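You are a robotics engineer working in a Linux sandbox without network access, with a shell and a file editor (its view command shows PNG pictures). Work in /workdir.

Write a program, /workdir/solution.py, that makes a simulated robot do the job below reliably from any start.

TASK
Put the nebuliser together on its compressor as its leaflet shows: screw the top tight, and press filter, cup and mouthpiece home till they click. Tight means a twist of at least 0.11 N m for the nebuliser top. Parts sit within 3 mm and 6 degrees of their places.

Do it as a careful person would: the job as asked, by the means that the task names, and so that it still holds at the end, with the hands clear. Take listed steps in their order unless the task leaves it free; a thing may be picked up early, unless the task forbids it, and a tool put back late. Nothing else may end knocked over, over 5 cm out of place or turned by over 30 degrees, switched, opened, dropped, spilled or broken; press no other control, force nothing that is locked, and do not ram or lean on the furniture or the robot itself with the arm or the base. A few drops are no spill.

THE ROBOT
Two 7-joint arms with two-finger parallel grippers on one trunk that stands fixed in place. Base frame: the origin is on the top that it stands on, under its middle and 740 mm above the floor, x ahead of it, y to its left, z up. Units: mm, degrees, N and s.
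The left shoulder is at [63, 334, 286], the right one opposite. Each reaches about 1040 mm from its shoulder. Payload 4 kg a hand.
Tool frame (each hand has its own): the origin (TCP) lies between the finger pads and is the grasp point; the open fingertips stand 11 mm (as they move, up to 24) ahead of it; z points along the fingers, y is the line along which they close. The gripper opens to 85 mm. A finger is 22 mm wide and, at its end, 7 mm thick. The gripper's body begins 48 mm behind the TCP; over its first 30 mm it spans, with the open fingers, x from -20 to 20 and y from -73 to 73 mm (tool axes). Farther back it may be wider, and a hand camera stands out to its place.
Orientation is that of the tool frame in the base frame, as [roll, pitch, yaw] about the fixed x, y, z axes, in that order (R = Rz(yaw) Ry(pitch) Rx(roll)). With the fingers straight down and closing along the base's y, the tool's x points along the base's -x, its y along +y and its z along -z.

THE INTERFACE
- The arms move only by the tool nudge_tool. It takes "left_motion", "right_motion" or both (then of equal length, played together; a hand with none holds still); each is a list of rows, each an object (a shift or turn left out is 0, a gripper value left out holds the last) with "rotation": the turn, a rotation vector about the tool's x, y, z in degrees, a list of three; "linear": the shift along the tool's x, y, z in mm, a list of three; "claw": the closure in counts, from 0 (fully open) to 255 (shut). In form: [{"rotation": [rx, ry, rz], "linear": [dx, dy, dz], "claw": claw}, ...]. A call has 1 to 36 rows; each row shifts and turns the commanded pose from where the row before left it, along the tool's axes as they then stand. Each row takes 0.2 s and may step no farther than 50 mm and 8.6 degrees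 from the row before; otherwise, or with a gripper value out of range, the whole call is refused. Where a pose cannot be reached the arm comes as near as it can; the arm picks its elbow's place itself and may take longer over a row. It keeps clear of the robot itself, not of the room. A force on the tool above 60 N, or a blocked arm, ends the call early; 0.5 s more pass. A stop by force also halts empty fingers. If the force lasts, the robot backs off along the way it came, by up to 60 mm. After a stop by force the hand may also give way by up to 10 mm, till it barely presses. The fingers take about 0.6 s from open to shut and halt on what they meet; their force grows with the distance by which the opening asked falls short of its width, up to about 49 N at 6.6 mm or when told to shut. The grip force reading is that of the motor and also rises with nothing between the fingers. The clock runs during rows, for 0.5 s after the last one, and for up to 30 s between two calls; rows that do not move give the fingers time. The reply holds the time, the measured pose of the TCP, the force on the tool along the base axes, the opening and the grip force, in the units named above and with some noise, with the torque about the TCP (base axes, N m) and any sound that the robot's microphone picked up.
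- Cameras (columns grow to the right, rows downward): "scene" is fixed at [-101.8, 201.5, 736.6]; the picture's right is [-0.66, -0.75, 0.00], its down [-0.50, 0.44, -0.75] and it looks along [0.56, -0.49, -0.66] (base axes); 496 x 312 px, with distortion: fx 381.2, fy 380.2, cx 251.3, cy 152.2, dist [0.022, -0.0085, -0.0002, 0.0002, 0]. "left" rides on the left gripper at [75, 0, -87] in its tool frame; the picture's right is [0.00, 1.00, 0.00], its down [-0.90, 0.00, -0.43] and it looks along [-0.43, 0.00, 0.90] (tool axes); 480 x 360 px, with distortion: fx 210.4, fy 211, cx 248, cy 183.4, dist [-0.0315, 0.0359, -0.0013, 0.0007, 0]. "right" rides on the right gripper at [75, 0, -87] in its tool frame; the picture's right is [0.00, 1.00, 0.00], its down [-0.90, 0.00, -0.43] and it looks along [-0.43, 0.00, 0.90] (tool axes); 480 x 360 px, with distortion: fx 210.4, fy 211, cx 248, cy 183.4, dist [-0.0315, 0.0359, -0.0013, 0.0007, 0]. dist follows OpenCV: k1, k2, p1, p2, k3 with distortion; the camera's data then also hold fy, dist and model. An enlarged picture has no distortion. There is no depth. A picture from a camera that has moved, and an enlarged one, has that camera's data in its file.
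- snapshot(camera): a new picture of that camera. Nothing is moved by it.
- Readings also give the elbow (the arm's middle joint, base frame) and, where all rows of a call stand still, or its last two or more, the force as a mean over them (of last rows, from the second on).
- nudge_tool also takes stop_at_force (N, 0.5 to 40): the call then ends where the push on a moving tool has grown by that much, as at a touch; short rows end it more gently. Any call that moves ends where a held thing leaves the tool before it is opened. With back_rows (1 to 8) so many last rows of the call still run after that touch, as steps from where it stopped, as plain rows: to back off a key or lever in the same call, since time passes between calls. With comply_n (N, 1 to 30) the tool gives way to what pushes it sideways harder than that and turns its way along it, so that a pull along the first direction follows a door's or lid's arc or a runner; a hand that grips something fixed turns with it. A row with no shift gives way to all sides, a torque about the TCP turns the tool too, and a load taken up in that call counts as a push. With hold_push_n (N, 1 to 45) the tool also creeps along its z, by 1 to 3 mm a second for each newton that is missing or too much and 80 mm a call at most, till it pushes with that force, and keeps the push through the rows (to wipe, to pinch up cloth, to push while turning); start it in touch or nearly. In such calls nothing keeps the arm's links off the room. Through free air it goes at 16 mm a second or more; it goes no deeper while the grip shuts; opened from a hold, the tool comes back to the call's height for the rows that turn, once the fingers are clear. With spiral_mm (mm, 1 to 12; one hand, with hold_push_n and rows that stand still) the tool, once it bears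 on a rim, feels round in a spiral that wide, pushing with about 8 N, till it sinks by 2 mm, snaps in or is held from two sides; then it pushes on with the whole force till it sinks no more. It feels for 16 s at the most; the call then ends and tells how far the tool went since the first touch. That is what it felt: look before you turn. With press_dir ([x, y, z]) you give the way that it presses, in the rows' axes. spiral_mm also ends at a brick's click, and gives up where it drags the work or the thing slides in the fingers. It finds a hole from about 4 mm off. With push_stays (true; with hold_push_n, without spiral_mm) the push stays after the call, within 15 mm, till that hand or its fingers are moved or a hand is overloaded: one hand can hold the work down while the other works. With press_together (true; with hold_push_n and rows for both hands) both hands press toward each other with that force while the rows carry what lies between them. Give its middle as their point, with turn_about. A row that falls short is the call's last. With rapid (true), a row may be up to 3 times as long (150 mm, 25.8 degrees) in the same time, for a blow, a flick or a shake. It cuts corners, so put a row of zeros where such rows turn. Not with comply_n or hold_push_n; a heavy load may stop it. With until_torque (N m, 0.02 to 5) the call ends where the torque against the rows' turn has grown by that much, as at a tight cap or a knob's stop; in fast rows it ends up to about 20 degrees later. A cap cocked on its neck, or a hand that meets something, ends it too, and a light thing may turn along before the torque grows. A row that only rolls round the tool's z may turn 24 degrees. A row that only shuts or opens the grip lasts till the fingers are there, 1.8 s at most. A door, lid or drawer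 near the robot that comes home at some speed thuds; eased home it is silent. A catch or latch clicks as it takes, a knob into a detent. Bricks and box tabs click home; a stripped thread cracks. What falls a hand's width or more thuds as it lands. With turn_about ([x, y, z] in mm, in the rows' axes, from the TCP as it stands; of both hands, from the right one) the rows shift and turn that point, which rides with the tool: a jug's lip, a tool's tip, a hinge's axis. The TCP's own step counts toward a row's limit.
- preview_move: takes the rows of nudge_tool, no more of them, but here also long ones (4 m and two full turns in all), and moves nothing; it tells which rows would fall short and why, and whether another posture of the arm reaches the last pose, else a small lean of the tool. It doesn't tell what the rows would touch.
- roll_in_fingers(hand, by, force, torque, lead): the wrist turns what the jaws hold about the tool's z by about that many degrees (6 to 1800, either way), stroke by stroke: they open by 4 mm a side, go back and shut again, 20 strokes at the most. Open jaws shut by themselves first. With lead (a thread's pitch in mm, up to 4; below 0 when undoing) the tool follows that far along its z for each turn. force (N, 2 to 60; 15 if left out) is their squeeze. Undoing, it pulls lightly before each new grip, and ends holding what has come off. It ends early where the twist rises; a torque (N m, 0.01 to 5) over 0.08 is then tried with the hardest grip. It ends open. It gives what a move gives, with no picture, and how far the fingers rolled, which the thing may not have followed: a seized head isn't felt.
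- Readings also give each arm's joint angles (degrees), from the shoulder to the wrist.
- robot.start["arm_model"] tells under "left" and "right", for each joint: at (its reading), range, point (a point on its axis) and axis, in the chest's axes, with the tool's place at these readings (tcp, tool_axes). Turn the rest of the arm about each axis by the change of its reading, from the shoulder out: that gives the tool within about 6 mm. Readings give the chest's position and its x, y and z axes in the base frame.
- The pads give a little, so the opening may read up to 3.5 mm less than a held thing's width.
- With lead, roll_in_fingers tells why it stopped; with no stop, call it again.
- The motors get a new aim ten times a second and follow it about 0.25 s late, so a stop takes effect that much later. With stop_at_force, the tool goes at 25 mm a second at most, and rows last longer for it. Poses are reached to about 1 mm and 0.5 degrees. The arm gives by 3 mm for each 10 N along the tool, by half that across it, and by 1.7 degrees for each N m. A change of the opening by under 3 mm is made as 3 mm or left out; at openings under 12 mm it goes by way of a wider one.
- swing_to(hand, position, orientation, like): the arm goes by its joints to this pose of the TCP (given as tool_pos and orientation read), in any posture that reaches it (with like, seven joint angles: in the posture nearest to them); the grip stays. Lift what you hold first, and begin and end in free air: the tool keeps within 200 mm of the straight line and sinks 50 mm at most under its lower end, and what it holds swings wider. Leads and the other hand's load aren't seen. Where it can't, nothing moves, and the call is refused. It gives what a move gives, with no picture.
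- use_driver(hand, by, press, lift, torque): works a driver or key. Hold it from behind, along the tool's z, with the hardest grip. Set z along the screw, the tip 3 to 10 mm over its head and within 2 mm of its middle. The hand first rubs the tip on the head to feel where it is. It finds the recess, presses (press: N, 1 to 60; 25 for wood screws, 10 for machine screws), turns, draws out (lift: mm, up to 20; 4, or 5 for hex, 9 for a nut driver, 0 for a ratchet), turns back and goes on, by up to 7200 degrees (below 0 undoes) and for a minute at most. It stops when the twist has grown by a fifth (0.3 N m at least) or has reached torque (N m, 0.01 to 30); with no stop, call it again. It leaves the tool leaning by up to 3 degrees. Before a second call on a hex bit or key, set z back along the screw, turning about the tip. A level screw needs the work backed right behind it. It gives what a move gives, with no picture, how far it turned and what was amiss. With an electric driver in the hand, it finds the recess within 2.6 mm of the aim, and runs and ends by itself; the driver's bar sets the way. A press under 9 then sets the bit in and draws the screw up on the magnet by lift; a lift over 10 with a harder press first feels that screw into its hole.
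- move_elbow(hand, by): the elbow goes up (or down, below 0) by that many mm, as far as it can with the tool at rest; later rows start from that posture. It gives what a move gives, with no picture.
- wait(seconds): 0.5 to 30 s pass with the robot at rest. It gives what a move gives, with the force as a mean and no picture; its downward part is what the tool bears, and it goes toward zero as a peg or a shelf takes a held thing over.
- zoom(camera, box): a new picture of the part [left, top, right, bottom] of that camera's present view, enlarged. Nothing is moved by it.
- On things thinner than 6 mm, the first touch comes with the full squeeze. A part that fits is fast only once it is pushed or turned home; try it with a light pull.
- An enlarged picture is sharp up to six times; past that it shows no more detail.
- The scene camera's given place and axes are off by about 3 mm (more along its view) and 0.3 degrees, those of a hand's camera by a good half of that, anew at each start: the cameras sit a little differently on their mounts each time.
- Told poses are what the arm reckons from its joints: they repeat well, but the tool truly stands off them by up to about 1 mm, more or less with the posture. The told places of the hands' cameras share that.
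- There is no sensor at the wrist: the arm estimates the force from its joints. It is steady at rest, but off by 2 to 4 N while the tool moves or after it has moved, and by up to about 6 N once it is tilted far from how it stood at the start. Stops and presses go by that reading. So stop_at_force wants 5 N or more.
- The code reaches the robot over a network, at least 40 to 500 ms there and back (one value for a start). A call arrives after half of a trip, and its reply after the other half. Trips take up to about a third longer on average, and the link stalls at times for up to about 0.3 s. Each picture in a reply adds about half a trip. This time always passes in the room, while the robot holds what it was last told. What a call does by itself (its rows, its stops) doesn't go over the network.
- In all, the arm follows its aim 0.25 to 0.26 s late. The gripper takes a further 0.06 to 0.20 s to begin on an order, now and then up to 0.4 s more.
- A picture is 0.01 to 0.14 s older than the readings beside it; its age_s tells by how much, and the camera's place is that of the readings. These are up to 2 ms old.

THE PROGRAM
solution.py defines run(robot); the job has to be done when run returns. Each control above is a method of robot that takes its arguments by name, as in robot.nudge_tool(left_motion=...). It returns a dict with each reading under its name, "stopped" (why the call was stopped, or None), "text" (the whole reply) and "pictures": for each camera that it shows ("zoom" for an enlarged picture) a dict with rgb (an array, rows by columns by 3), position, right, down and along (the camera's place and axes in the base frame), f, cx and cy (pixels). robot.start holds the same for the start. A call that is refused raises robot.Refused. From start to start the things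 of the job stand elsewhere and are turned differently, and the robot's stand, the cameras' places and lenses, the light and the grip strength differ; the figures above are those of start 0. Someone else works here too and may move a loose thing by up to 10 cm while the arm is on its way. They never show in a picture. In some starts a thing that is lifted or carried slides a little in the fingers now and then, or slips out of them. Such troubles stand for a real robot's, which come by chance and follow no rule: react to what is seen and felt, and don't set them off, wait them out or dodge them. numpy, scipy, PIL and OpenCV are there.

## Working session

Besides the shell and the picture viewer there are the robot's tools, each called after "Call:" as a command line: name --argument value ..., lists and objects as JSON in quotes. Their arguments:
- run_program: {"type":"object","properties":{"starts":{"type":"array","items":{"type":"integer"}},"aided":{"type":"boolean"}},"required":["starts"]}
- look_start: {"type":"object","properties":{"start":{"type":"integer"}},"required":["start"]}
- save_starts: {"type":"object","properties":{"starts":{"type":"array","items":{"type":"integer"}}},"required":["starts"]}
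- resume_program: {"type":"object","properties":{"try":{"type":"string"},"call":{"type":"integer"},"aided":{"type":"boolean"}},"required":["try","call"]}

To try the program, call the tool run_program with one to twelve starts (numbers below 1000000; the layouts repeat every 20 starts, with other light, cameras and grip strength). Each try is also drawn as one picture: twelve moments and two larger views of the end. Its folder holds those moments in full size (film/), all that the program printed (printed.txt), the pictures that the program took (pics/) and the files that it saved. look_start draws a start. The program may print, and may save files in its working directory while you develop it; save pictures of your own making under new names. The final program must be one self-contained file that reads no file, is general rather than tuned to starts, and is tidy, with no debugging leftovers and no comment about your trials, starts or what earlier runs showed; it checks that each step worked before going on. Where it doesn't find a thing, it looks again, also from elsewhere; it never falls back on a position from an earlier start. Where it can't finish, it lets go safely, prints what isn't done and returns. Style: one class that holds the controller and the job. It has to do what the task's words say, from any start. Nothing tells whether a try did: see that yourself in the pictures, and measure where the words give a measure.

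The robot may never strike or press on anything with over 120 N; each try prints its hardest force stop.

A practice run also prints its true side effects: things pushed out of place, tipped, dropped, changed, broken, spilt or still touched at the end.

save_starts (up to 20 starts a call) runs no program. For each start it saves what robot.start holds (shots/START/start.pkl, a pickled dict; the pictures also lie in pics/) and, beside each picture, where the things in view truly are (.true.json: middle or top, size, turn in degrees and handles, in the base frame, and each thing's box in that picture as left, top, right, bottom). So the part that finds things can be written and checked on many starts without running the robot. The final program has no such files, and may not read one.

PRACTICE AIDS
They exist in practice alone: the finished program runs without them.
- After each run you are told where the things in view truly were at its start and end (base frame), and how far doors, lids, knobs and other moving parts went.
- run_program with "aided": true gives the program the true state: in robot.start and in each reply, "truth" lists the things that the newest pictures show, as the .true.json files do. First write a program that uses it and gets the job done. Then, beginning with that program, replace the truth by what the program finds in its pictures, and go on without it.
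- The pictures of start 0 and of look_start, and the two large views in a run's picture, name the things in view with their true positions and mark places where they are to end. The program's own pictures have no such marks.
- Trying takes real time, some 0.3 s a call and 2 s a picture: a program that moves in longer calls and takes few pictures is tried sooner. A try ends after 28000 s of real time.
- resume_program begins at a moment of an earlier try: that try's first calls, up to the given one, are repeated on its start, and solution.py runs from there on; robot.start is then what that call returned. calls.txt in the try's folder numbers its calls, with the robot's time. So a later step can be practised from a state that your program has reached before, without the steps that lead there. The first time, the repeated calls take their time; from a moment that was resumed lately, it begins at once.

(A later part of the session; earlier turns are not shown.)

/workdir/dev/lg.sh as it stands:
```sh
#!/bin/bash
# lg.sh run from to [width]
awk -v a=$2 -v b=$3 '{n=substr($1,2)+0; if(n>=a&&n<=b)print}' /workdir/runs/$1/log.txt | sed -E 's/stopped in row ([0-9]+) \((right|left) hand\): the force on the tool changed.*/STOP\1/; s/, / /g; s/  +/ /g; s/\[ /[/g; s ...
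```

Call:
run_program --starts '[83,76,85,86,87,88,89,90,91,92,93,94]' --aided true

```text
start 83: the program ran to its end; ended at 1044 s after 564 calls; force stops 0; side effects: none; picture: runs/040_start83/film.png
truly, at the start (base frame, mm): nebuliser compressor middle [361.0, -233.0, 46.0], turned 122.0 degrees; green baffle middle [225.0, -65.0, 28.0], turned -120.0 degrees; yellow air filter middle [288.0, -394.0, 11.0], turned 111.0 degrees; medicine cup middle [298.0, -83.0, 19.0], turned -51.0 degrees; nebuliser top middle [149.0, -84.0, 23.0], turned -113.0 degrees; white mouthpiece middle [206.0, -319.0, 13.0], turned -20.0 degrees; nebuliser leaflet middle [584.0, -163.0, 133.0], turned -93.0 degrees; yellow pot lid middle [400.0, 57.0, 6.0], turned -65.0 degrees; teal pot lid middle [469.0, 133.0, 6.0], turned -54.0 degrees; red pot lid middle [398.0, 132.0, 6.0], turned -76.0 degrees; blue pot lid middle [323.0, 58.0, 6.0], turned -87.0 degrees; purple pot lid middle [322.0, 131.0, 6.0], turned -98.0 degrees; carousel leaflet middle [627.0, 330.0, 133.0], turned -90.0 degrees; orange pot lid middle [254.0, 59.0, 6.0], turned -109.0 degrees; green pot lid middle [256.0, 130.0, 6.0], turned -120.0 degrees
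truly, at the end (base frame, mm): nebuliser compressor middle [360.0, -233.0, 46.0], turned 120.0 degrees; yellow air filter middle [352.0, -187.0, 89.0], turned 178.0 degrees; medicine cup middle [385.0, -260.0, 107.0], turned 119.0 degrees; nebuliser top middle [385.0, -260.0, 147.0], turned -24.0 degrees; white mouthpiece middle [397.0, -253.0, 169.0], turned 121.0 degrees; nebuliser leaflet middle [584.0, -163.0, 133.0], turned -93.0 degrees; carousel base middle [358.0, 290.0, 41.0], turned -90.0 degrees; yellow pot lid middle [400.0, 57.0, 6.0], turned -65.0 degrees; blue pot lid middle [323.0, 58.0, 6.0], turned -87.0 degrees; orange pot lid middle [254.0, 59.0, 6.0], turned -109.0 degrees; carousel leaflet middle [627.0, 330.0, 133.0], turned -90.0 degrees
[43] Setback: drop fil ([352.0, -248.0, 89.0], 0).
(cup) [138] Setback: drop cup ([404.0, -206.0, 107.0], 0).
[200] Setback: drop baf ([464.0, 29.0, 10.0], 98).
(baf) (baf) [301] Setback: drop top ([259.0, -126.0, 23.0], 0).
(mou) (mou) [467] Setback: drop mou ([448.0, -81.0, 18.0], 180).
(mou) (mou) The nebuliser is put together.

start 76: the program ran to its end; ended at 1071 s after 722 calls; force stops 0; side effects: none; picture: runs/040_start76/film.png
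truly, at the start (base frame, mm): nebuliser compressor middle [419.0, -142.0, 46.0], turned -51.0 degrees; green baffle middle [279.0, -338.0, 28.0], turned -28.0 degrees; yellow air filter middle [292.0, -283.0, 11.0], turned 76.0 degrees; medicine cup middle [168.0, -350.0, 19.0], turned -19.0 degrees; nebuliser top middle [435.0, -325.0, 23.0], turned -114.0 degrees; white mouthpiece middle [227.0, -124.0, 13.0], turned -101.0 degrees; yellow pot lid middle [400.0, 7.0, 6.0], turned -65.0 degrees; blue pot lid middle [323.0, 8.0, 6.0], turned -87.0 degrees; orange pot lid middle [254.0, 9.0, 6.0], turned -109.0 degrees; red pot lid middle [398.0, 82.0, 6.0], turned -76.0 degrees; purple pot lid middle [322.0, 81.0, 6.0], turned -98.0 degrees; teal pot lid middle [469.0, 83.0, 6.0], turned -54.0 degrees; green pot lid middle [256.0, 80.0, 6.0], turned -120.0 degrees; nebuliser leaflet middle [627.0, -260.0, 133.0], turned -90.0 degrees
truly, at the end (base frame, mm): nebuliser compressor middle [418.0, -143.0, 46.0], turned -53.0 degrees; green baffle middle [389.0, -119.0, 126.0], turned -157.0 degrees; yellow air filter middle [432.0, -188.0, 89.0], turned 73.0 degrees; medicine cup middle [390.0, -119.0, 107.0], turned -174.0 degrees; nebuliser top middle [390.0, -119.0, 147.0], turned -38.0 degrees; white mouthpiece middle [379.0, -128.0, 169.0], turned -53.0 degrees; nebuliser leaflet middle [627.0, -260.0, 133.0], turned -90.0 degrees; yellow pot lid middle [400.0, 7.0, 6.0], turned -65.0 degrees; blue pot lid middle [323.0, 8.0, 6.0], turned -87.0 degrees; orange pot lid middle [254.0, 9.0, 6.0], turned -109.0 degrees; carousel base middle [358.0, 240.0, 41.0], turned -90.0 degrees; red pot lid middle [398.0, 82.0, 6.0], turned -76.0 degrees; purple pot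 lid middle [322.0, 81.0, 6.0], turned -98.0 degrees; teal pot lid middle [469.0, 83.0, 6.0], turned -54.0 degrees; carousel leaflet middle [627.0, 280.0, 133.0], turned -90.0 degrees; green pot lid middle [256.0, 80.0, 6.0], turned -120.0 degrees
[45] Setback: drop fil ([406.0, -212.0, 89.0], 0).
(cup) (cup) [176] Setback: drop cup ([368.0, -295.0, 19.0], 90).
(cup) [273] Setback: drop baf ([332.0, -243.0, 10.0], 98).
(baf) (baf) [385] Setback: drop top ([137.0, -476.0, 18.0], 112).
(top) (top) (mou) (mou) [621] Setback: drop mou ([328.0, -241.0, 18.0], 180).
(mou) (mou) The nebuliser is put together.

start 85: the program ran to its end; ended at 1576 s after 916 calls; force stops 0; side effects: none; picture: runs/040_start85/film.png
truly, at the start (base frame, mm): nebuliser compressor middle [323.0, -256.0, 46.0], turned -89.0 degrees; green baffle middle [179.0, -305.0, 28.0], turned 127.0 degrees; yellow air filter middle [188.0, -135.0, 11.0], turned -19.0 degrees; medicine cup middle [199.0, -32.0, 19.0], turned -124.0 degrees; nebuliser top middle [310.0, -92.0, 23.0], turned 74.0 degrees; white mouthpiece middle [203.0, -384.0, 13.0], turned -118.0 degrees; nebuliser leaflet middle [549.0, -226.0, 133.0], turned -90.0 degrees; teal pot lid middle [419.0, 133.0, 6.0], turned -54.0 degrees; yellow pot lid middle [350.0, 57.0, 6.0], turned -65.0 degrees; red pot lid middle [348.0, 132.0, 6.0], turned -76.0 degrees; blue pot lid middle [273.0, 58.0, 6.0], turned -87.0 degrees; purple pot lid middle [272.0, 131.0, 6.0], turned -98.0 degrees; carousel leaflet middle [577.0, 330.0, 133.0], turned -90.0 degrees
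truly, at the end (base frame, mm): nebuliser compressor middle [321.0, -256.0, 46.0], turned -91.0 degrees; yellow air filter middle [305.0, -300.0, 89.0], turned -61.0 degrees; medicine cup middle [314.0, -220.0, 107.0], turned 149.0 degrees; nebuliser top middle [314.0, -220.0, 147.0], turned 140.0 degrees; white mouthpiece middle [300.0, -220.0, 169.0], turned -90.0 degrees; nebuliser leaflet middle [549.0, -226.0, 133.0], turned -90.0 degrees; carousel leaflet middle [577.0, 330.0, 133.0], turned -90.0 degrees; carousel base middle [308.0, 290.0, 41.0], turned -90.0 degrees; yellow pot lid middle [350.0, 57.0, 6.0], turned -65.0 degrees; blue pot lid middle [273.0, 58.0, 6.0], turned -87.0 degrees
[58] Setback: drop fil ([269.0, -206.0, 89.0], 0).
(cup) [167] Setback: drop cup ([417.0, -177.0, 29.0], 180).
(cup) (cup) (cup) [323] Setback: drop baf ([365.0, -121.0, 10.0], 98).
(baf) (baf) [435] Setback: drop top ([102.0, -5.0, 18.0], 112).
(top) (top) [490] Setback: the top has slipped out of the hand.
(top) (mou) [670] Setback: the mouthpiece has slipped out of the hand.
(mou) (mou) [725] Setback: the mouthpiece has slipped out of the hand.
(mou) (mou) (mou) [822] Setback: drop mou ([330.0, -94.0, 13.0], 90).
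(mou) (mou) The nebuliser is put together.

start 86: the program ran to its end; ended at 872 s after 653 calls; force stops 0; side effects: none; picture: runs/040_start86/film.png
truly, at the start (base frame, mm): nebuliser compressor middle [305.0, -91.0, 46.0], turned -9.0 degrees; green baffle middle [203.0, -252.0, 28.0], turned -132.0 degrees; yellow air filter middle [382.0, -258.0, 11.0], turned 121.0 degrees; medicine cup middle [244.0, -393.0, 19.0], turned 40.0 degrees; nebuliser top middle [167.0, -387.0, 23.0], turned 112.0 degrees; white mouthpiece middle [298.0, -215.0, 13.0], turned 100.0 degrees; nebuliser leaflet middle [537.0, -141.0, 133.0], turned -90.0 degrees; yellow pot lid middle [350.0, 57.0, 6.0], turned -65.0 degrees; teal pot lid middle [419.0, 133.0, 6.0], turned -54.0 degrees; blue pot lid middle [273.0, 58.0, 6.0], turned -87.0 degrees; red pot lid middle [348.0, 132.0, 6.0], turned -76.0 degrees
truly, at the end (base frame, mm): nebuliser compressor middle [306.0, -93.0, 46.0], turned -14.0 degrees; yellow air filter middle [345.0, -119.0, 89.0], turned -177.0 degrees; medicine cup middle [269.0, -92.0, 107.0], turned 165.0 degrees; nebuliser top middle [269.0, -92.0, 147.0], turned -78.0 degrees; white mouthpiece middle [266.0, -106.0, 169.0], turned -13.0 degrees; nebuliser leaflet middle [537.0, -141.0, 133.0], turned -90.0 degrees; carousel leaflet middle [577.0, 330.0, 133.0], turned -90.0 degrees; carousel base middle [308.0, 290.0, 41.0], turned -90.0 degrees; yellow pot lid middle [350.0, 57.0, 6.0], turned -65.0 degrees; blue pot lid middle [273.0, 58.0, 6.0], turned -87.0 degrees; orange pot lid middle [204.0, 59.0, 6.0], turned -109.0 degrees
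[58] Setback: drop fil ([374.0, -248.0, 11.0], 180).
(fil) (fil) (cup) [217] Setback: drop cup ([320.0, -175.0, 29.0], 0).
[291] Setback: drop baf ([268.0, -93.0, 126.0], 0).
[348] Setback: drop top ([421.0, -22.0, 18.0], 112).
(top) (top) (mou) (mou) [574] Setback: drop mou ([226.0, -326.0, 13.0], 90).
(mou) The nebuliser is put together.

start 87: the program ran to its end; ended at 1856 s after 1160 calls; force stops 0; side effects: none; picture: runs/040_start87/film.png
truly, at the start (base frame, mm): nebuliser compressor middle [294.0, -161.0, 46.0], turned 162.0 degrees; green baffle middle [236.0, -38.0, 28.0], turned -80.0 degrees; yellow air filter middle [308.0, -280.0, 11.0], turned -26.0 degrees; medicine cup middle [141.0, -180.0, 19.0], turned 46.0 degrees; nebuliser top middle [191.0, -413.0, 23.0], turned -40.0 degrees; white mouthpiece middle [283.0, -355.0, 13.0], turned 148.0 degrees; nebuliser leaflet middle [535.0, -151.0, 133.0], turned -85.0 degrees; yellow pot lid middle [350.0, 57.0, 6.0], turned -65.0 degrees; teal pot lid middle [419.0, 133.0, 6.0], turned -54.0 degrees; blue pot lid middle [273.0, 58.0, 6.0], turned -87.0 degrees; red pot lid middle [348.0, 132.0, 6.0], turned -76.0 degrees; purple pot lid middle [272.0, 131.0, 6.0], turned -98.0 degrees
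truly, at the end (base frame, mm): nebuliser compressor middle [294.0, -161.0, 46.0], turned 162.0 degrees; green baffle middle [331.0, -164.0, 126.0], turned 121.0 degrees; yellow air filter middle [257.0, -132.0, 89.0], turned 38.0 degrees; medicine cup middle [331.0, -165.0, 107.0], turned -18.0 degrees; nebuliser top middle [331.0, -165.0, 147.0], turned -74.0 degrees; white mouthpiece middle [257.0, -229.0, 19.0], turned -76.0 degrees; nebuliser leaflet middle [536.0, -151.0, 133.0], turned -85.0 degrees; yellow pot lid middle [350.0, 57.0, 6.0], turned -65.0 degrees; blue pot lid middle [273.0, 58.0, 6.0], turned -87.0 degrees
[58] Setback: drop fil ([315.0, -210.0, 89.0], 180).
(fil) (fil) (cup) (cup) [261] Setback: drop cup ([400.0, -193.0, 19.0], 91).
(cup) (cup) [396] Setback: drop baf ([383.0, -86.0, 10.0], 98).
(baf) (baf) [515] Setback: drop top ([396.0, -118.0, 18.0], 112).
(hands changed)
(hands changed)
(hands changed)
(hands changed)
(top) (top) (top) (mou) (mou) [879] Setback: drop mou ([257.0, -229.0, 19.0], 129).
(hands changed)
(hands changed)
(hands changed)
(hands changed)
(hands changed)
(hands changed)
(hands changed)
(hands changed)
(hands changed)
(hands changed)
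(hands changed)
Not done: mouthpiece.

start 88: the program ran to its end; ended at 565 s after 385 calls; force stops 0; side effects: none; picture: runs/040_start88/film.png
truly, at the start (base frame, mm): nebuliser compressor middle [413.0, -72.0, 46.0], turned 111.0 degrees; green baffle middle [192.0, 3.0, 28.0], turned 91.0 degrees; yellow air filter middle [290.0, -77.0, 11.0], turned 82.0 degrees; medicine cup middle [243.0, -206.0, 19.0], turned -61.0 degrees; nebuliser top middle [364.0, -302.0, 23.0], turned 52.0 degrees; white mouthpiece middle [138.0, -78.0, 13.0], turned 167.0 degrees; nebuliser leaflet middle [623.0, -189.0, 133.0], turned -90.0 degrees; yellow pot lid middle [400.0, 107.0, 6.0], turned -65.0 degrees; teal pot lid middle [469.0, 183.0, 6.0], turned -54.0 degrees; red pot lid middle [398.0, 182.0, 6.0], turned -76.0 degrees; blue pot lid middle [323.0, 108.0, 6.0], turned -87.0 degrees; purple pot lid middle [322.0, 181.0, 6.0], turned -98.0 degrees; orange pot lid middle [254.0, 109.0, 6.0], turned -109.0 degrees
truly, at the end (base frame, mm): nebuliser compressor middle [413.0, -72.0, 46.0], turned 111.0 degrees; green baffle middle [192.0, 3.0, 28.0], turned 91.0 degrees; yellow air filter middle [412.0, -25.0, 89.0], turned 129.0 degrees; medicine cup middle [243.0, -206.0, 19.0], turned -61.0 degrees; nebuliser top middle [364.0, -302.0, 23.0], turned 52.0 degrees; white mouthpiece middle [138.0, -78.0, 13.0], turned 167.0 degrees; nebuliser leaflet middle [623.0, -189.0, 133.0], turned -90.0 degrees; carousel base middle [358.0, 340.0, 41.0], turned -90.0 degrees; carousel leaflet middle [627.0, 380.0, 133.0], turned -90.0 degrees; yellow pot lid middle [400.0, 107.0, 6.0], turned -65.0 degrees; purple pot lid middle [322.0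, 181.0, 6.0], turned -98.0 degrees; red pot lid middle [398.0, 182.0, 6.0], turned -76.0 degrees; blue pot lid middle [323.0, 108.0, 6.0], turned -87.0 degrees; green pot lid middle [256.0, 180.0, 6.0], turned -120.0 degrees
[48] Setback: drop fil ([342.0, -16.0, 89.0], 0).
[100] Setback: the filter didn't click home.
[119] Setback: the filter didn't click home.
[138] Setback: the filter didn't click home.
[158] Setback: the filter didn't click home.
[212] Setback: the filter didn't click home.
[232] Setback: the filter didn't click home.
[249] Setback: the filter didn't click home.
[270] Setback: the filter didn't click home.
[289] Setback: the filter didn't click home.
[309] Setback: the filter didn't click home.
[363] Setback: the filter didn't click home.
[383] Setback: the filter didn't click home.
Not done: filter, cup, baffle, top, mouthpiece.

start 89: the program ran to its end; ended at 1297 s after 684 calls; force stops 0; side effects: none; picture: runs/040_start89/film.png
truly, at the start (base frame, mm): nebuliser compressor middle [374.0, -94.0, 46.0], turned -80.0 degrees; green baffle middle [364.0, -287.0, 28.0], turned 105.0 degrees; yellow air filter middle [266.0, -217.0, 11.0], turned -167.0 degrees; medicine cup middle [173.0, -354.0, 19.0], turned -12.0 degrees; nebuliser top middle [166.0, -289.0, 23.0], turned 100.0 degrees; white mouthpiece middle [203.0, -141.0, 13.0], turned 89.0 degrees; nebuliser leaflet middle [571.0, -211.0, 133.0], turned -92.0 degrees; yellow pot lid middle [350.0, 57.0, 6.0], turned -65.0 degrees; teal pot lid middle [419.0, 133.0, 6.0], turned -54.0 degrees; red pot lid middle [348.0, 132.0, 6.0], turned -76.0 degrees; blue pot lid middle [273.0, 58.0, 6.0], turned -87.0 degrees
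truly, at the end (base frame, mm): nebuliser compressor middle [371.0, -159.0, 46.0], turned -80.0 degrees; green baffle middle [446.0, -112.0, 10.0], turned 24.0 degrees; yellow air filter middle [362.0, -205.0, 89.0], turned -100.0 degrees; medicine cup middle [357.0, -125.0, 107.0], turned -82.0 degrees; nebuliser top middle [166.0, -289.0, 23.0], turned 100.0 degrees; white mouthpiece middle [203.0, -141.0, 13.0], turned 89.0 degrees; nebuliser leaflet middle [571.0, -211.0, 133.0], turned -92.0 degrees; yellow pot lid middle [350.0, 57.0, 6.0], turned -65.0 degrees; blue pot lid middle [273.0, 58.0, 6.0], turned -87.0 degrees
[36] Setback: the filter is no longer where it was.
[61] Setback: drop fil ([281.0, -345.0, 11.0], 0).
(cup) (cup) (cup) (cup) [205] Setback: the cup has slipped out of the hand.
(cup) [257] Setback: drop cup ([341.0, 3.0, 19.0], 90).
(cup) (cup) (cup) [401] Setback: drop baf ([446.0, -112.0, 10.0], 98).
(hands changed)
(hands changed)
(hands changed)
(hands changed)
(hands changed)
(hands changed)
(hands changed)
(hands changed)
(hands changed)
(hands changed)
(hands changed)
(hands changed)
(hands changed)
Not done: baffle, top, mouthpiece.

start 90: the program ran to its end; ended at 1464 s after 1078 calls; force stops 0; side effects: none; picture: runs/040_start90/film.png
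truly, at the start (base frame, mm): nebuliser compressor middle [438.0, -154.0, 46.0], turned -90.0 degrees; green baffle middle [301.0, -23.0, 28.0], turned 91.0 degrees; yellow air filter middle [409.0, -319.0, 11.0], turned 71.0 degrees; medicine cup middle [292.0, -222.0, 19.0], turned -33.0 degrees; nebuliser top middle [240.0, -348.0, 23.0], turned 9.0 degrees; white mouthpiece middle [247.0, -117.0, 13.0], turned -126.0 degrees; nebuliser leaflet middle [621.0, -233.0, 133.0], turned -89.0 degrees; yellow pot lid middle [400.0, 57.0, 6.0], turned -65.0 degrees; teal pot lid middle [469.0, 133.0, 6.0], turned -54.0 degrees; blue pot lid middle [323.0, 58.0, 6.0], turned -87.0 degrees; red pot lid middle [398.0, 132.0, 6.0], turned -76.0 degrees; purple pot lid middle [322.0, 131.0, 6.0], turned -98.0 degrees; orange pot lid middle [254.0, 59.0, 6.0], turned -109.0 degrees; green pot lid middle [256.0, 130.0, 6.0], turned -120.0 degrees
truly, at the end (base frame, mm): nebuliser compressor middle [438.0, -154.0, 46.0], turned -90.0 degrees; green baffle middle [430.0, -118.0, 126.0], turned -52.0 degrees; yellow air filter middle [422.0, -198.0, 89.0], turned 153.0 degrees; medicine cup middle [430.0, -118.0, 107.0], turned 151.0 degrees; nebuliser top middle [516.0, -176.0, 56.0], turned 135.0 degrees; white mouthpiece middle [247.0, -117.0, 13.0], turned -126.0 degrees; nebuliser leaflet middle [621.0, -233.0, 133.0], turned -89.0 degrees; carousel base middle [358.0, 290.0, 41.0], turned -90.0 degrees; yellow pot lid middle [400.0, 57.0, 6.0], turned -65.0 degrees; blue pot lid middle [323.0, 58.0, 6.0], turned -87.0 degrees; orange pot lid middle [254.0, 59.0, 6.0], turned -109.0 degrees; carousel leaflet middle [627.0, 330.0, 133.0], turned -90.0 degrees
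[44] Setback: drop fil ([463.0, -352.0, 11.0], 180).
(fil) (fil) (cup) (cup) [235] Setback: drop cup ([352.0, -153.0, 29.0], 0).
[247] Setback: the cup doesn't lie as it was seen.
[323] Setback: drop baf ([316.0, -153.0, 10.0], 98).
(baf) [342] Setback: the baffle has slipped out of the hand.
(baf) [363] Setback: the baffle has slipped out of the hand.
(baf) (baf) [475] Setback: drop top ([516.0, -176.0, 56.0], 24).
[525] Setback: the top doesn't sit in its place.
[576] Setback: the top doesn't sit in its place.
[627] Setback: the top doesn't sit in its place.
[678] Setback: the top doesn't sit in its place.
[729] Setback: the top doesn't sit in its place.
[779] Setback: the top doesn't sit in its place.
[830] Setback: the top doesn't sit in its place.
[878] Setback: the top doesn't sit in its place.
[927] Setback: the top doesn't sit in its place.
[979] Setback: the top doesn't sit in its place.
[1028] Setback: the top doesn't sit in its place.
[1076] Setback: the top doesn't sit in its place.
Not done: top, mouthpiece.

start 91: the program ran to its end; ended at 973 s after 680 calls; force stops 0; side effects: none; picture: runs/040_start91/film.png
truly, at the start (base frame, mm): nebuliser compressor middle [414.0, -80.0, 46.0], turned 71.0 degrees; green baffle middle [459.0, -230.0, 28.0], turned 137.0 degrees; yellow air filter middle [381.0, -275.0, 11.0], turned 106.0 degrees; medicine cup middle [145.0, -127.0, 19.0], turned -4.0 degrees; nebuliser top middle [277.0, -182.0, 23.0], turned 54.0 degrees; white mouthpiece middle [172.0, -232.0, 13.0], turned 106.0 degrees; nebuliser leaflet middle [621.0, -162.0, 133.0], turned -92.0 degrees; yellow pot lid middle [400.0, 107.0, 6.0], turned -65.0 degrees; blue pot lid middle [323.0, 108.0, 6.0], turned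 -87.0 degrees; teal pot lid middle [469.0, 183.0, 6.0], turned -54.0 degrees; red pot lid middle [398.0, 182.0, 6.0], turned -76.0 degrees; purple pot lid middle [322.0, 181.0, 6.0], turned -98.0 degrees; orange pot lid middle [254.0, 109.0, 6.0], turned -109.0 degrees
truly, at the end (base frame, mm): nebuliser compressor middle [413.0, -80.0, 46.0], turned 71.0 degrees; green baffle middle [410.0, -116.0, 126.0], turned 172.0 degrees; yellow air filter middle [443.0, -43.0, 89.0], turned 102.0 degrees; medicine cup middle [409.0, -116.0, 107.0], turned -109.0 degrees; nebuliser top middle [409.0, -116.0, 147.0], turned 41.0 degrees; white mouthpiece middle [422.0, -121.0, 170.0], turned 71.0 degrees; nebuliser leaflet middle [621.0, -162.0, 133.0], turned -92.0 degrees; carousel base middle [358.0, 340.0, 41.0], turned -90.0 degrees; carousel leaflet middle [627.0, 380.0, 133.0], turned -90.0 degrees; yellow pot lid middle [400.0, 107.0, 6.0], turned -65.0 degrees; purple pot lid middle [322.0, 181.0, 6.0], turned -98.0 degrees; red pot lid middle [398.0, 182.0, 6.0], turned -76.0 degrees; blue pot lid middle [323.0, 108.0, 6.0], turned -87.0 degrees; green pot lid middle [256.0, 180.0, 6.0], turned -120.0 degrees
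[43] Setback: drop fil ([435.0, -171.0, 89.0], 0).
[103] Setback: the cup is no longer where it was.
(cup) [159] Setback: drop cup ([488.0, -205.0, 19.0], 90).
[178] Setback: the cup has slipped out of the hand.
(cup) (cup) [324] Setback: drop baf ([438.0, -168.0, 106.0], 0).
[373] Setback: the top has slipped out of the hand.
[404] Setback: drop top ([321.0, -170.0, 18.0], 112).
(top) (mou) [577] Setback: drop mou ([350.0, -251.0, 13.0], 90).
(mou) [597] Setback: the mouthpiece has slipped out of the hand.
(mou) The nebuliser is put together.

start 92: the program ran to its end; ended at 1119 s after 761 calls; force stops 0; side effects: none; picture: runs/040_start92/film.png
truly, at the start (base frame, mm): nebuliser compressor middle [256.0, -78.0, 46.0], turned 4.0 degrees; green baffle middle [263.0, 33.0, 28.0], turned 56.0 degrees; yellow air filter middle [106.0, -176.0, 11.0], turned -85.0 degrees; medicine cup middle [169.0, -243.0, 19.0], turned -13.0 degrees; nebuliser top middle [106.0, -111.0, 23.0], turned -132.0 degrees; white mouthpiece middle [338.0, -252.0, 13.0], turned 170.0 degrees; nebuliser leaflet middle [520.0, -140.0, 133.0], turned -86.0 degrees; yellow pot lid middle [300.0, 107.0, 6.0], turned -65.0 degrees
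truly, at the end (base frame, mm): nebuliser compressor middle [355.0, -133.0, 46.0], turned 5.0 degrees; green baffle middle [320.0, -144.0, 126.0], turned -26.0 degrees; yellow air filter middle [400.0, -145.0, 89.0], turned 138.0 degrees; medicine cup middle [320.0, -144.0, 107.0], turned 64.0 degrees; nebuliser top middle [320.0, -144.0, 147.0], turned 80.0 degrees; white mouthpiece middle [321.0, -158.0, 169.0], turned 6.0 degrees; nebuliser leaflet middle [554.0, -127.0, 133.0], turned -90.0 degrees; carousel leaflet middle [527.0, 380.0, 133.0], turned -90.0 degrees; carousel base middle [258.0, 340.0, 41.0], turned -90.0 degrees; red pot lid middle [298.0, 182.0, 6.0], turned -76.0 degrees; teal pot lid middle [369.0, 183.0, 6.0], turned -54.0 degrees; yellow pot lid middle [300.0, 107.0, 6.0], turned -65.0 degrees
[33] Setback: the hand met something on its way.
[60] Setback: drop fil [].
[72] Setback: the filter doesn't lie as it was seen.
(fil) (fil) (cup) (cup) [278] Setback: drop cup ([368.0, -376.0, 19.0], 90).
(cup) [374] Setback: drop baf ([319.0, -95.0, 106.0], 0).
[432] Setback: drop top ([365.0, -98.0, 96.0], 111).
(top) (mou) (mou) [632] Setback: drop mou ([367.0, -229.0, 18.0], 180).
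(mou) (mou) (mou) The nebuliser is put together.

start 93: the program ran to its end; ended at 1289 s after 691 calls; force stops 0; side effects: none; picture: runs/040_start93/film.png
truly, at the start (base frame, mm): nebuliser compressor middle [408.0, -230.0, 46.0], turned 98.0 degrees; green baffle middle [296.0, -199.0, 28.0], turned -32.0 degrees; yellow air filter middle [441.0, -19.0, 11.0], turned -70.0 degrees; medicine cup middle [198.0, -339.0, 19.0], turned 163.0 degrees; nebuliser top middle [189.0, -118.0, 23.0], turned -91.0 degrees; white mouthpiece middle [278.0, -13.0, 13.0], turned -8.0 degrees; nebuliser leaflet middle [616.0, -133.0, 133.0], turned -91.0 degrees; yellow pot lid middle [400.0, 107.0, 6.0], turned -65.0 degrees; blue pot lid middle [323.0, 108.0, 6.0], turned -87.0 degrees; teal pot lid middle [469.0, 183.0, 6.0], turned -54.0 degrees; red pot lid middle [398.0, 182.0, 6.0], turned -76.0 degrees; purple pot lid middle [322.0, 181.0, 6.0], turned -98.0 degrees; orange pot lid middle [254.0, 109.0, 6.0], turned -109.0 degrees
truly, at the end (base frame, mm): nebuliser compressor middle [408.0, -230.0, 46.0], turned 98.0 degrees; green baffle middle [421.0, -265.0, 126.0], turned -146.0 degrees; yellow air filter middle [418.0, -184.0, 89.0], turned -131.0 degrees; medicine cup middle [421.0, -265.0, 107.0], turned 157.0 degrees; nebuliser top middle [47.0, -262.0, 18.0], turned -36.0 degrees; white mouthpiece middle [278.0, -13.0, 13.0], turned -8.0 degrees; nebuliser leaflet middle [616.0, -133.0, 133.0], turned -91.0 degrees; yellow pot lid middle [400.0, 107.0, 6.0], turned -65.0 degrees; blue pot lid middle [323.0, 108.0, 6.0], turned -87.0 degrees
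[43] Setback: drop fil ([446.0, -92.0, 11.0], 0).
(cup) [143] Setback: drop cup ([453.0, -194.0, 107.0], 0).
[215] Setback: the cup doesn't sit in its place.
[283] Setback: drop baf ([261.0, -302.0, 10.0], 98).
(baf) (baf) [390] Setback: drop top ([47.0, -262.0, 18.0], 112).
(hands changed)
(hands changed)
(hands changed)
(hands changed)
(hands changed)
(hands changed)
(hands changed)
(hands changed)
(hands changed)
(hands changed)
(hands changed)
(hands changed)
(hands changed)
Not done: top, mouthpiece.

start 94: the program ran to its end; ended at 1109 s after 786 calls; force stops 0; side effects: none; picture: runs/040_start94/film.png
truly, at the start (base frame, mm): nebuliser compressor middle [409.0, -113.0, 46.0], turned 175.0 degrees; green baffle middle [190.0, -378.0, 28.0], turned -103.0 degrees; yellow air filter middle [340.0, -402.0, 11.0], turned 154.0 degrees; medicine cup middle [234.0, -243.0, 19.0], turned 37.0 degrees; nebuliser top middle [399.0, -268.0, 23.0], turned 30.0 degrees; white mouthpiece middle [241.0, -123.0, 13.0], turned 13.0 degrees; yellow pot lid middle [400.0, 7.0, 6.0], turned -65.0 degrees; nebuliser leaflet middle [611.0, -229.0, 133.0], turned -89.0 degrees; teal pot lid middle [469.0, 83.0, 6.0], turned -54.0 degrees; red pot lid middle [398.0, 82.0, 6.0], turned -76.0 degrees; blue pot lid middle [323.0, 8.0, 6.0], turned -87.0 degrees; purple pot lid middle [322.0, 81.0, 6.0], turned -98.0 degrees; orange pot lid middle [254.0, 9.0, 6.0], turned -109.0 degrees; green pot lid middle [256.0, 80.0, 6.0], turned -120.0 degrees
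truly, at the end (base frame, mm): nebuliser compressor middle [408.0, -113.0, 46.0], turned 173.0 degrees; yellow air filter middle [367.0, -92.0, 89.0], turned -53.0 degrees; medicine cup middle [445.0, -109.0, 107.0], turned 53.0 degrees; nebuliser top middle [445.0, -109.0, 147.0], turned -123.0 degrees; white mouthpiece middle [447.0, -95.0, 169.0], turned 173.0 degrees; nebuliser leaflet middle [611.0, -229.0, 133.0], turned -89.0 degrees; yellow pot lid middle [400.0, 7.0, 6.0], turned -65.0 degrees; blue pot lid middle [323.0, 8.0, 6.0], turned -87.0 degrees; orange pot lid middle [254.0, 9.0, 6.0], turned -109.0 degrees; carousel base middle [358.0, 240.0, 41.0], turned -90.0 degrees; red pot lid middle [398.0, 82.0, 6.0], turned -76.0 degrees; teal pot lid middle [469.0, 83.0, 6.0], turned -54.0 degrees; purple pot lid middle [322.0, 81.0, 6.0], turned -98.0 degrees; carousel leaflet middle [627.0, 280.0, 133.0], turned -90.0 degrees; green pot lid middle [256.0, 80.0, 6.0], turned -120.0 degrees
[40] Setback: the filter is no longer where it was.
[62] Setback: drop fil ([489.0, -219.0, 11.0], 180).
(fil) (fil) (cup) (cup) [252] Setback: drop cup ([452.0, -132.0, 121.0], 2).
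(cup) (cup) [375] Setback: drop baf ([449.0, -214.0, 10.0], 98).
(baf) (baf) [488] Setback: drop top ([376.0, -354.0, 23.0], 0).
(mou) (mou) [656] Setback: drop mou ([349.0, -308.0, 18.0], 180).
(mou) (mou) (mou) The nebuliser is put together.
```

```bash
cd /workdir && dev/lg.sh 040_start88 70 119 190 | grep -v ">> survey\|>> back"; echo; dev/lg.sh 040_start92 27 34 190; grep -n "STOP\|stopped\|heard" runs/040_start92/log.txt | cut -c1-230 | head -30
```

```text
[70] FIT conf comp q0.92 [-0.9 0.4 0. ] [0. 0. -0.] err [-0.4 0.3 -5.4] tilt 0/0
[71] FIT hold filt q0.97 [-0.7 0.3 -0.1] [-0. -0.1 -0. ] err [-0. 0.7 -5. ] tilt 0/1
[72] nudge stop [414.3 -23.9 121.8] [-180.0 0.6 35.9] F [-0.8 0.7 -0.5] Tz 0.17 w 26.8 35.8 
[73] FIT conf comp q0.91 [-0.1 0.1 -0.1] [0. 0. -0.] err [-0.4 0.3 -5.4] tilt 0/0
[74] FIT hold filt q0.93 [0.6 0.2 -0.2] [-0. 0.4 -0. ] err [0.4 1. -4.6] tilt 0/1
[75] nudge stop [413.6 -23.4 121.9] [-180.0 0.6 35.9] F [-1.0 0.5 -0.9] Tz 0.15 w 26.8 35.9 
[76] FIT conf comp q0.91 [0. -0. -0.] [0. 0. 0.] err [-0.4 0.3 -5.4] tilt 0/0
[77] FIT hold filt q0.92 [-0.4 -0.4 -0.1] [0. 0.4 -0. ] err [0.3 1.1 -4.6] tilt 1/1
[78] nudge stop [413.4 -23.5 121.9] [-180.0 -0.1 35.9] F [-0.4 -0.5 -0.6] Tz 0.11 w 26.8 36.9 
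[79] FIT conf comp q0.91 [0. -0.1 0. ] [0. 0. 0.] err [-0.4 0.3 -5.4] tilt 0/0
[80] FIT hold filt q0.91 [-0. -0. 0.] [-0. 0. 0.] err [0.3 0.2 -4.6] tilt 0/0
[81] nudge stop [414.0 -23.5 111.0] [-180.0 -0.1 35.9] F [0.2 -0.4 1.2] Tz 0.18 w 26.8 36.3 ['STOP9
[82] FIT conf comp q0.94 [0.1 0.2 -0. ] [0. 0. -0.] err [-0.3 0.5 -5.4] tilt 0/0
[83] FIT hold filt q0.94 [0. 0.2 -0.1] [-0. -0.2 -0. ] err [-0.1 0.4 -4.6] tilt 0/0
[84] nudge [414.0 -23.4 110.9] [-180.0 -0.1 35.9] F [0.1 -0.4 0.5] Tz 0.18 w 39.5 0.0 
[85] nudge [413.4 -24.0 181.0] [-180.0 -0.1 35.9] F [-1.7 -0.2 -0.6] Tz 0.12 w 39.5 0.0 
[85] >> press filter
[86] swing [411.8 -24.9 187.8] [179.9 -0.2 41.0] F [-1.0 0.0 -1.2] Tz 0.01 w 39.5 0.1 
[87] FIT conf comp q0.94 [0. -0.3 0.1] [0. 0. 0.] err [-0.3 0.1 -5.3] tilt 0/0
[88] FIT insp filt q0.80 [0. 0.1 2.2] [-0. -0. 0.] err [-0. 0. -4.1] tilt 0/0
[89] nudge [411.9 -24.8 187.7] [179.9 -0.2 41.0] F [-0.8 0.1 -1.2] Tz 0.01 w 0.0 29.5 
[90] nudge stop [411.7 -25.1 126.2] [179.9 -0.1 41.0] F [0.2 0.0 0.7] Tz 0.25 w 0.0 30.0 
[91] FIT conf comp q0.92 [-0.3 0.2 -0. ] [0. -0. 0.1] err [-0.6 0.3 -5.3] tilt 0/0
[92] nudge [412.2 -24.8 124.6] [179.9 -0.2 41.0] F [0.1 0.0 3.4] Tz 0.26 w 0.0 27.3 
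[93] nudge [412.5 -24.9 124.5] [-180.0 -0.3 41.0] F [-0.6 -0.1 8.2] Tz 0.25 w 0.0 26.7 
[94] nudge [412.6 -24.7 124.4] [179.9 -0.4 41.0] F [-1.0 -1.4 13.7] Tz 0.25 w 0.0 27.2 
[95] nudge [412.6 -24.6 124.4] [179.9 -0.4 41.0] F [-2.4 -2.8 19.5] Tz 0.25 w 0.0 27.0 
[96] nudge [412.6 -24.7 124.3] [179.9 -0.5 41.0] F [-3.5 -2.8 24.9] Tz 0.26 w 0.0 26.7 
[97] nudge [412.4 -24.9 124.1] [179.9 -0.8 41.0] F [-3.0 -3.0 29.8] Tz 0.26 w 0.0 26.8 
[98] nudge [412.2 -25.1 123.2] [179.9 -0.6 41.0] F [-3.5 -3.6 33.3] Tz 0.33 w 0.0 26.8 ['heard: snap']
[99] nudge [411.9 -25.4 128.5] [179.9 -0.2 41.0] F [-1.0 0.2 0.0] Tz 0.24 w 0.0 29.5 
[100] nudge [411.5 -25.5 187.8] [179.9 -0.2 41.0] F [0.2 -0.1 -0.2] Tz 0.12 w 0.0 29.5 
[100] !! the filter didn't click home
[101] nudge [411.6 -25.3 188.0] [179.9 -0.2 41.0] F [0.2 0.0 -0.4] Tz 0.11 w 0.0 29.7 
[101] >> advance filter
[102] swing [400.2 -200.8 320.3] [179.9 0.0 -0.2] F [-0.2 0.4 -1.2] Tz 0.14 w 0.0 30.3 
[104] FIT conf top q0.78 [0.1 -0.3 -0. ] [-0. 0. 0.] err [1.3 0.8 -0.5] tilt 0/0
[105] FIT conf baff q0.89 [0.1 -0.2 -0. ] [0. 0. -0.] err [4.9 -2.1 -0. ] tilt 0/0
[106] FIT conf comp q0.82 [1.2 -0.6 -0.1] [0. -0. -0.] err [0.6 -0.3 -5.4] tilt 0/0
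[106] >> press filter
[107] swing [412.9 -24.9 187.9] [179.8 0.1 40.7] F [0.1 -1.5 -0.3] Tz 0.15 w 0.0 29.4 
[108] FIT conf comp q0.91 [-1. 0.5 0.1] [0. 0. -0.1] err [-0.3 0.2 -5.3] tilt 0/0
[109] FIT insp filt q0.77 [0.1 0. 0.7] [-0. -0. 0.] err [0. 0. -4.6] tilt 0/0
[110] nudge [413.0 -25.3 187.9] [179.9 0.1 40.6] F [0.2 -1.7 -0.6] Tz 0.1 w 0.0 29.8 
[111] nudge stop [411.4 -24.8 124.3] [179.9 0.1 40.6] F [-0.6 0.0 -0.5] Tz 0.28 w 0.0 29.4 
[112] FIT conf comp q0.91 [0.1 0.1 -0. ] [0. -0. 0.1] err [-0.2 0.3 -5.3] tilt 0/0
[113] nudge [411.9 -24.8 123.6] [179.9 0.1 40.6] F [-1.8 -0.8 3.8] Tz 0.28 w 0.0 26.4 
[114] nudge [412.0 -24.8 123.6] [179.9 0.0 41.1] F [-3.1 -1.8 9.6] Tz 0.27 w 0.0 27.2 
[115] nudge [412.0 -24.8 123.5] [-180.0 -0.1 41.1] F [-3.6 -1.4 14.7] Tz 0.28 w 0.0 27.4 
[116] nudge [412.0 -24.8 123.5] [179.9 -0.2 41.1] F [-3.7 -2.9 20.2] Tz 0.3 w 0.0 26.9 
[117] nudge [412.0 -24.8 123.5] [-180.0 -0.2 41.1] F [-3.9 -2.0 23.2] Tz 0.31 w 0.0 26.9 
[118] nudge [412.2 -25.0 128.8] [179.9 0.1 41.1] F [-1.0 -1.2 -1.5] Tz 0.13 w 0.0 29.8 
[119] nudge [412.3 -25.0 188.6] [179.9 0.1 41.1] F [-0.6 0.2 -1.1] Tz 0.22 w 0.0 29.8 
[119] !! the filter didn't click home

[27] CAM [1.72 0.5 -1.47 -0.04 0.04 -0. ]
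[27] >> best_grasp filter
[27] -> lean 30 w 27 cpu 0.2 [37. 39. -0. 141. -37. 30. 1.]
[27] >> pick filter
[28] nudge [244.1 -89.5 289.7] [-179.9 -0.1 52.4] F [0.3 -0.3 -0.2] Tz 0.11 w 39.5 0.1 
[29] swing [151.5 -172.1 89.7] [179.9 30.0 0.0] F [0.5 -0.4 -0.1] Tz -0.09 w 39.5 0.0 
[30] MOVED compressor ([256.0 -78.0 46.0] 27) [312.0 -148.0 46.0] 0
[30] FIT conf filt q0.83 [-1.3 -2.8 -0. ] [0. -0. 0.] err [0.9 0.8 -0.5] tilt 0/0
[31] nudge stop [132.8 -175.6 59.3] [179.9 30.0 0.1] F [-0.9 -0.1 -0.1] Tz 0.12 w 39.5 0.1 
[32] FIT conf filt q0.83 [-0.4 0. -0. ] [0. -0. 0.] err [0.5 0.8 -0.5] tilt 0/0
[33] nudge stop [125.7 -175.2 48.0] [-179.8 28.8 0.2] F [-0.5 -0.8 0.8] Tz -0.16 w 39.5 0.0 ['STOP2
[33] !! the hand met something on its way
[33] >> back_off
[34] nudge [152.5 -172.2 88.7] [179.8 30.0 0.0] F [-1.7 -1.5 -0.5] Tz -0.16 w 39.5 0.0 
[34] >> advance filter
[34] >> survey
36:[33 52s] nudge stop  [125.7, -175.2, 48.0] [-179.8, 28.8, 0.2] F [-0.5, -0.8, 0.8] Tz -0.16 w 39.5 0.0 ['stopped in row 2 (right hand): the force on the tool changed by as much as was asked; the commanded pose now l']
142:[117 162s] nudge stop  [350.8, -358.5, 21.9] [-179.9, -60.0, 120.0] F [-1.2, -1.0, -0.6] Tz -0.2 w 26.9 42.8 ['stopped in row 10 (right hand): the force on the tool changed by as much as was asked; the commanded pose now ']
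181:[149 216s] nudge stop  [340.7, -359.9, 23.7] [-174.8, -64.0, 85.4] F [0.5, -1.4, -0.5] Tz 0.01 w 26.9 42.6 ['stopped in row 9 (right hand): the force on the tool changed by as much as was asked; the commanded pose now l']
219:[182 256s] nudge stop  [402.7, -143.4, 110.5] [179.9, 9.8, 34.8] F [-0.4, -0.5, 0.6] Tz 0.11 w 26.3 38.8 ['stopped in row 10 (right hand): the force on the tool changed by as much as was asked; the commanded pose now ']
235:[197 272s] nudge  [401.6, -144.5, 123.7] [-179.9, -0.1, 28.5] F [-1.9, -1.3, 14.6] Tz 0.13 w 0.0 33.7 ['heard: snap']
266:[221 305s] nudge stop  [340.1, -343.3, 33.9] [179.4, 20.4, 90.1] F [0.4, 1.2, 1.2] Tz 0.11 w 36.7 34.8 ['stopped in row 9 (right hand): the force on the tool changed by as much as was asked; the commanded pose now l']
301:[249 346s] nudge stop  [346.8, -351.9, 44.3] [-179.2, -70.0, 119.2] F [-0.9, -0.8, -1.4] Tz -0.24 w 37.2 34.3 ['stopped in row 8 (right hand): the force on the tool changed by as much as was asked; the commanded pose now l']
371:[305 431s] nudge stop  [346.5, -330.1, 50.2] [179.6, -47.5, -120.6] F [-1.0, 0.4, 0.9] Tz 0.23 w 36.7 35.2 ['stopped in row 8 (right hand): the force on the tool changed by as much as was asked; the commanded pose now l']
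406:[335 471s] nudge stop  [319.5, -144.9, 132.4] [179.7, -1.2, 49.5] F [-1.2, 0.4, 0.6] Tz 0.06 w 36.7 34.2 ['stopped in row 12 (right hand): the force on the tool changed by as much as was asked; the commanded pose now ']
424:[352 491s] nudge  [321.3, -142.6, 159.6] [179.8, -0.5, 35.3] F [-3.6, -2.4, 30.1] Tz 0.3 w 28.8 4.2 ['heard: snap']
486:[402 564s] nudge stop  [320.3, -143.9, 165.4] [179.8, -0.6, 34.5] F [0.3, 1.1, 1.2] Tz 0.08 w 12.9 36.7 ['stopped in row 23 (right hand): the force on the tool changed by as much as was asked; the commanded pose now ']
558:[460 644s] nudge stop  [349.1, -356.0, 25.7] [179.8, -61.2, 120.1] F [-0.6, -1.6, -1.0] Tz -0.05 w 43.7 34.3 ['stopped in row 10 (right hand): the force on the tool changed by as much as was asked; the commanded pose now ']
594:[491 693s] nudge stop  [320.3, -143.6, 153.4] [179.9, 0.7, 34.8] F [0.5, 0.4, 1.6] Tz 0.09 w 43.7 34.9 ['stopped in row 9 (right hand): the force on the tool changed by as much as was asked; the commanded pose now l']
691:[580 823s] nudge stop  [332.7, -324.8, 26.6] [-174.5, 49.7, -86.1] F [-0.5, -1.6, -0.3] Tz 0.13 w 56.3 36.7 ['stopped in row 8 (right hand): the force on the tool changed by as much as was asked; the commanded pose now l']
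723:[605 863s] nudge stop  [340.6, -333.8, 32.7] [-178.0, -67.1, 118.5] F [-0.7, -1.6, 0.0] Tz -0.25 w 56.3 39.3 ['stopped in row 10 (right hand): the force on the tool changed by as much as was asked; the commanded pose now ']
753:[630 903s] nudge  [328.7, -152.0, 230.0] [179.9, 0.5, 74.9] F [0.4, -0.6, 0.9] Tz 0.21 w 36.4 0.2 ['heard: thud']
785:[653 940s] nudge stop  [346.2, -311.0, 30.4] [179.9, 9.8, 46.5] F [0.1, 0.1, 0.2] Tz 0.14 w 28.8 35.6 ['stopped in row 9 (right hand): the force on the tool changed by as much as was asked; the commanded pose now l']
818:[679 990s] nudge stop  [343.9, -329.9, 25.1] [180.0, -40.2, 119.9] F [-0.1, -1.0, 0.3] Tz -0.04 w 28.8 43.2 ['stopped in row 8 (right hand): the force on the tool changed by as much as was asked; the commanded pose now l']
853:[707 1043s] nudge stop  [339.7, -332.3, 36.4] [-179.9, 54.0, -119.6] F [1.1, -0.5, 0.1] Tz 0.12 w 56.3 39.3 ['stopped in row 9 (right hand): the force on the tool changed by as much as was asked; the commanded pose now l']
886:[735 1083s] nudge stop  [320.6, -142.4, 197.9] [-179.6, 0.8, -100.2] F [1.4, -0.1, 0.7] Tz 0.08 w 28.3 35.4 ['stopped in row 9 (right hand): the force on the tool changed by as much as was asked; the commanded pose now l']
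889:[738 1086s] nudge stop  [320.7, -143.4, 191.5] [180.0, 2.5, -99.7] F [-0.9, 0.1, 1.9] Tz 0.13 w 28.3 34.5 ['stopped in row 8 (right hand): the force on the tool changed by as much as was asked; the commanded pose now l']
908:[756 1113s] nudge  [320.8, -141.9, 211.1] [179.9, -0.4, 35.8] F [-2.7, -0.1, 22.8] Tz 0.27 w 0.0 34.0 ['heard: snap']
```

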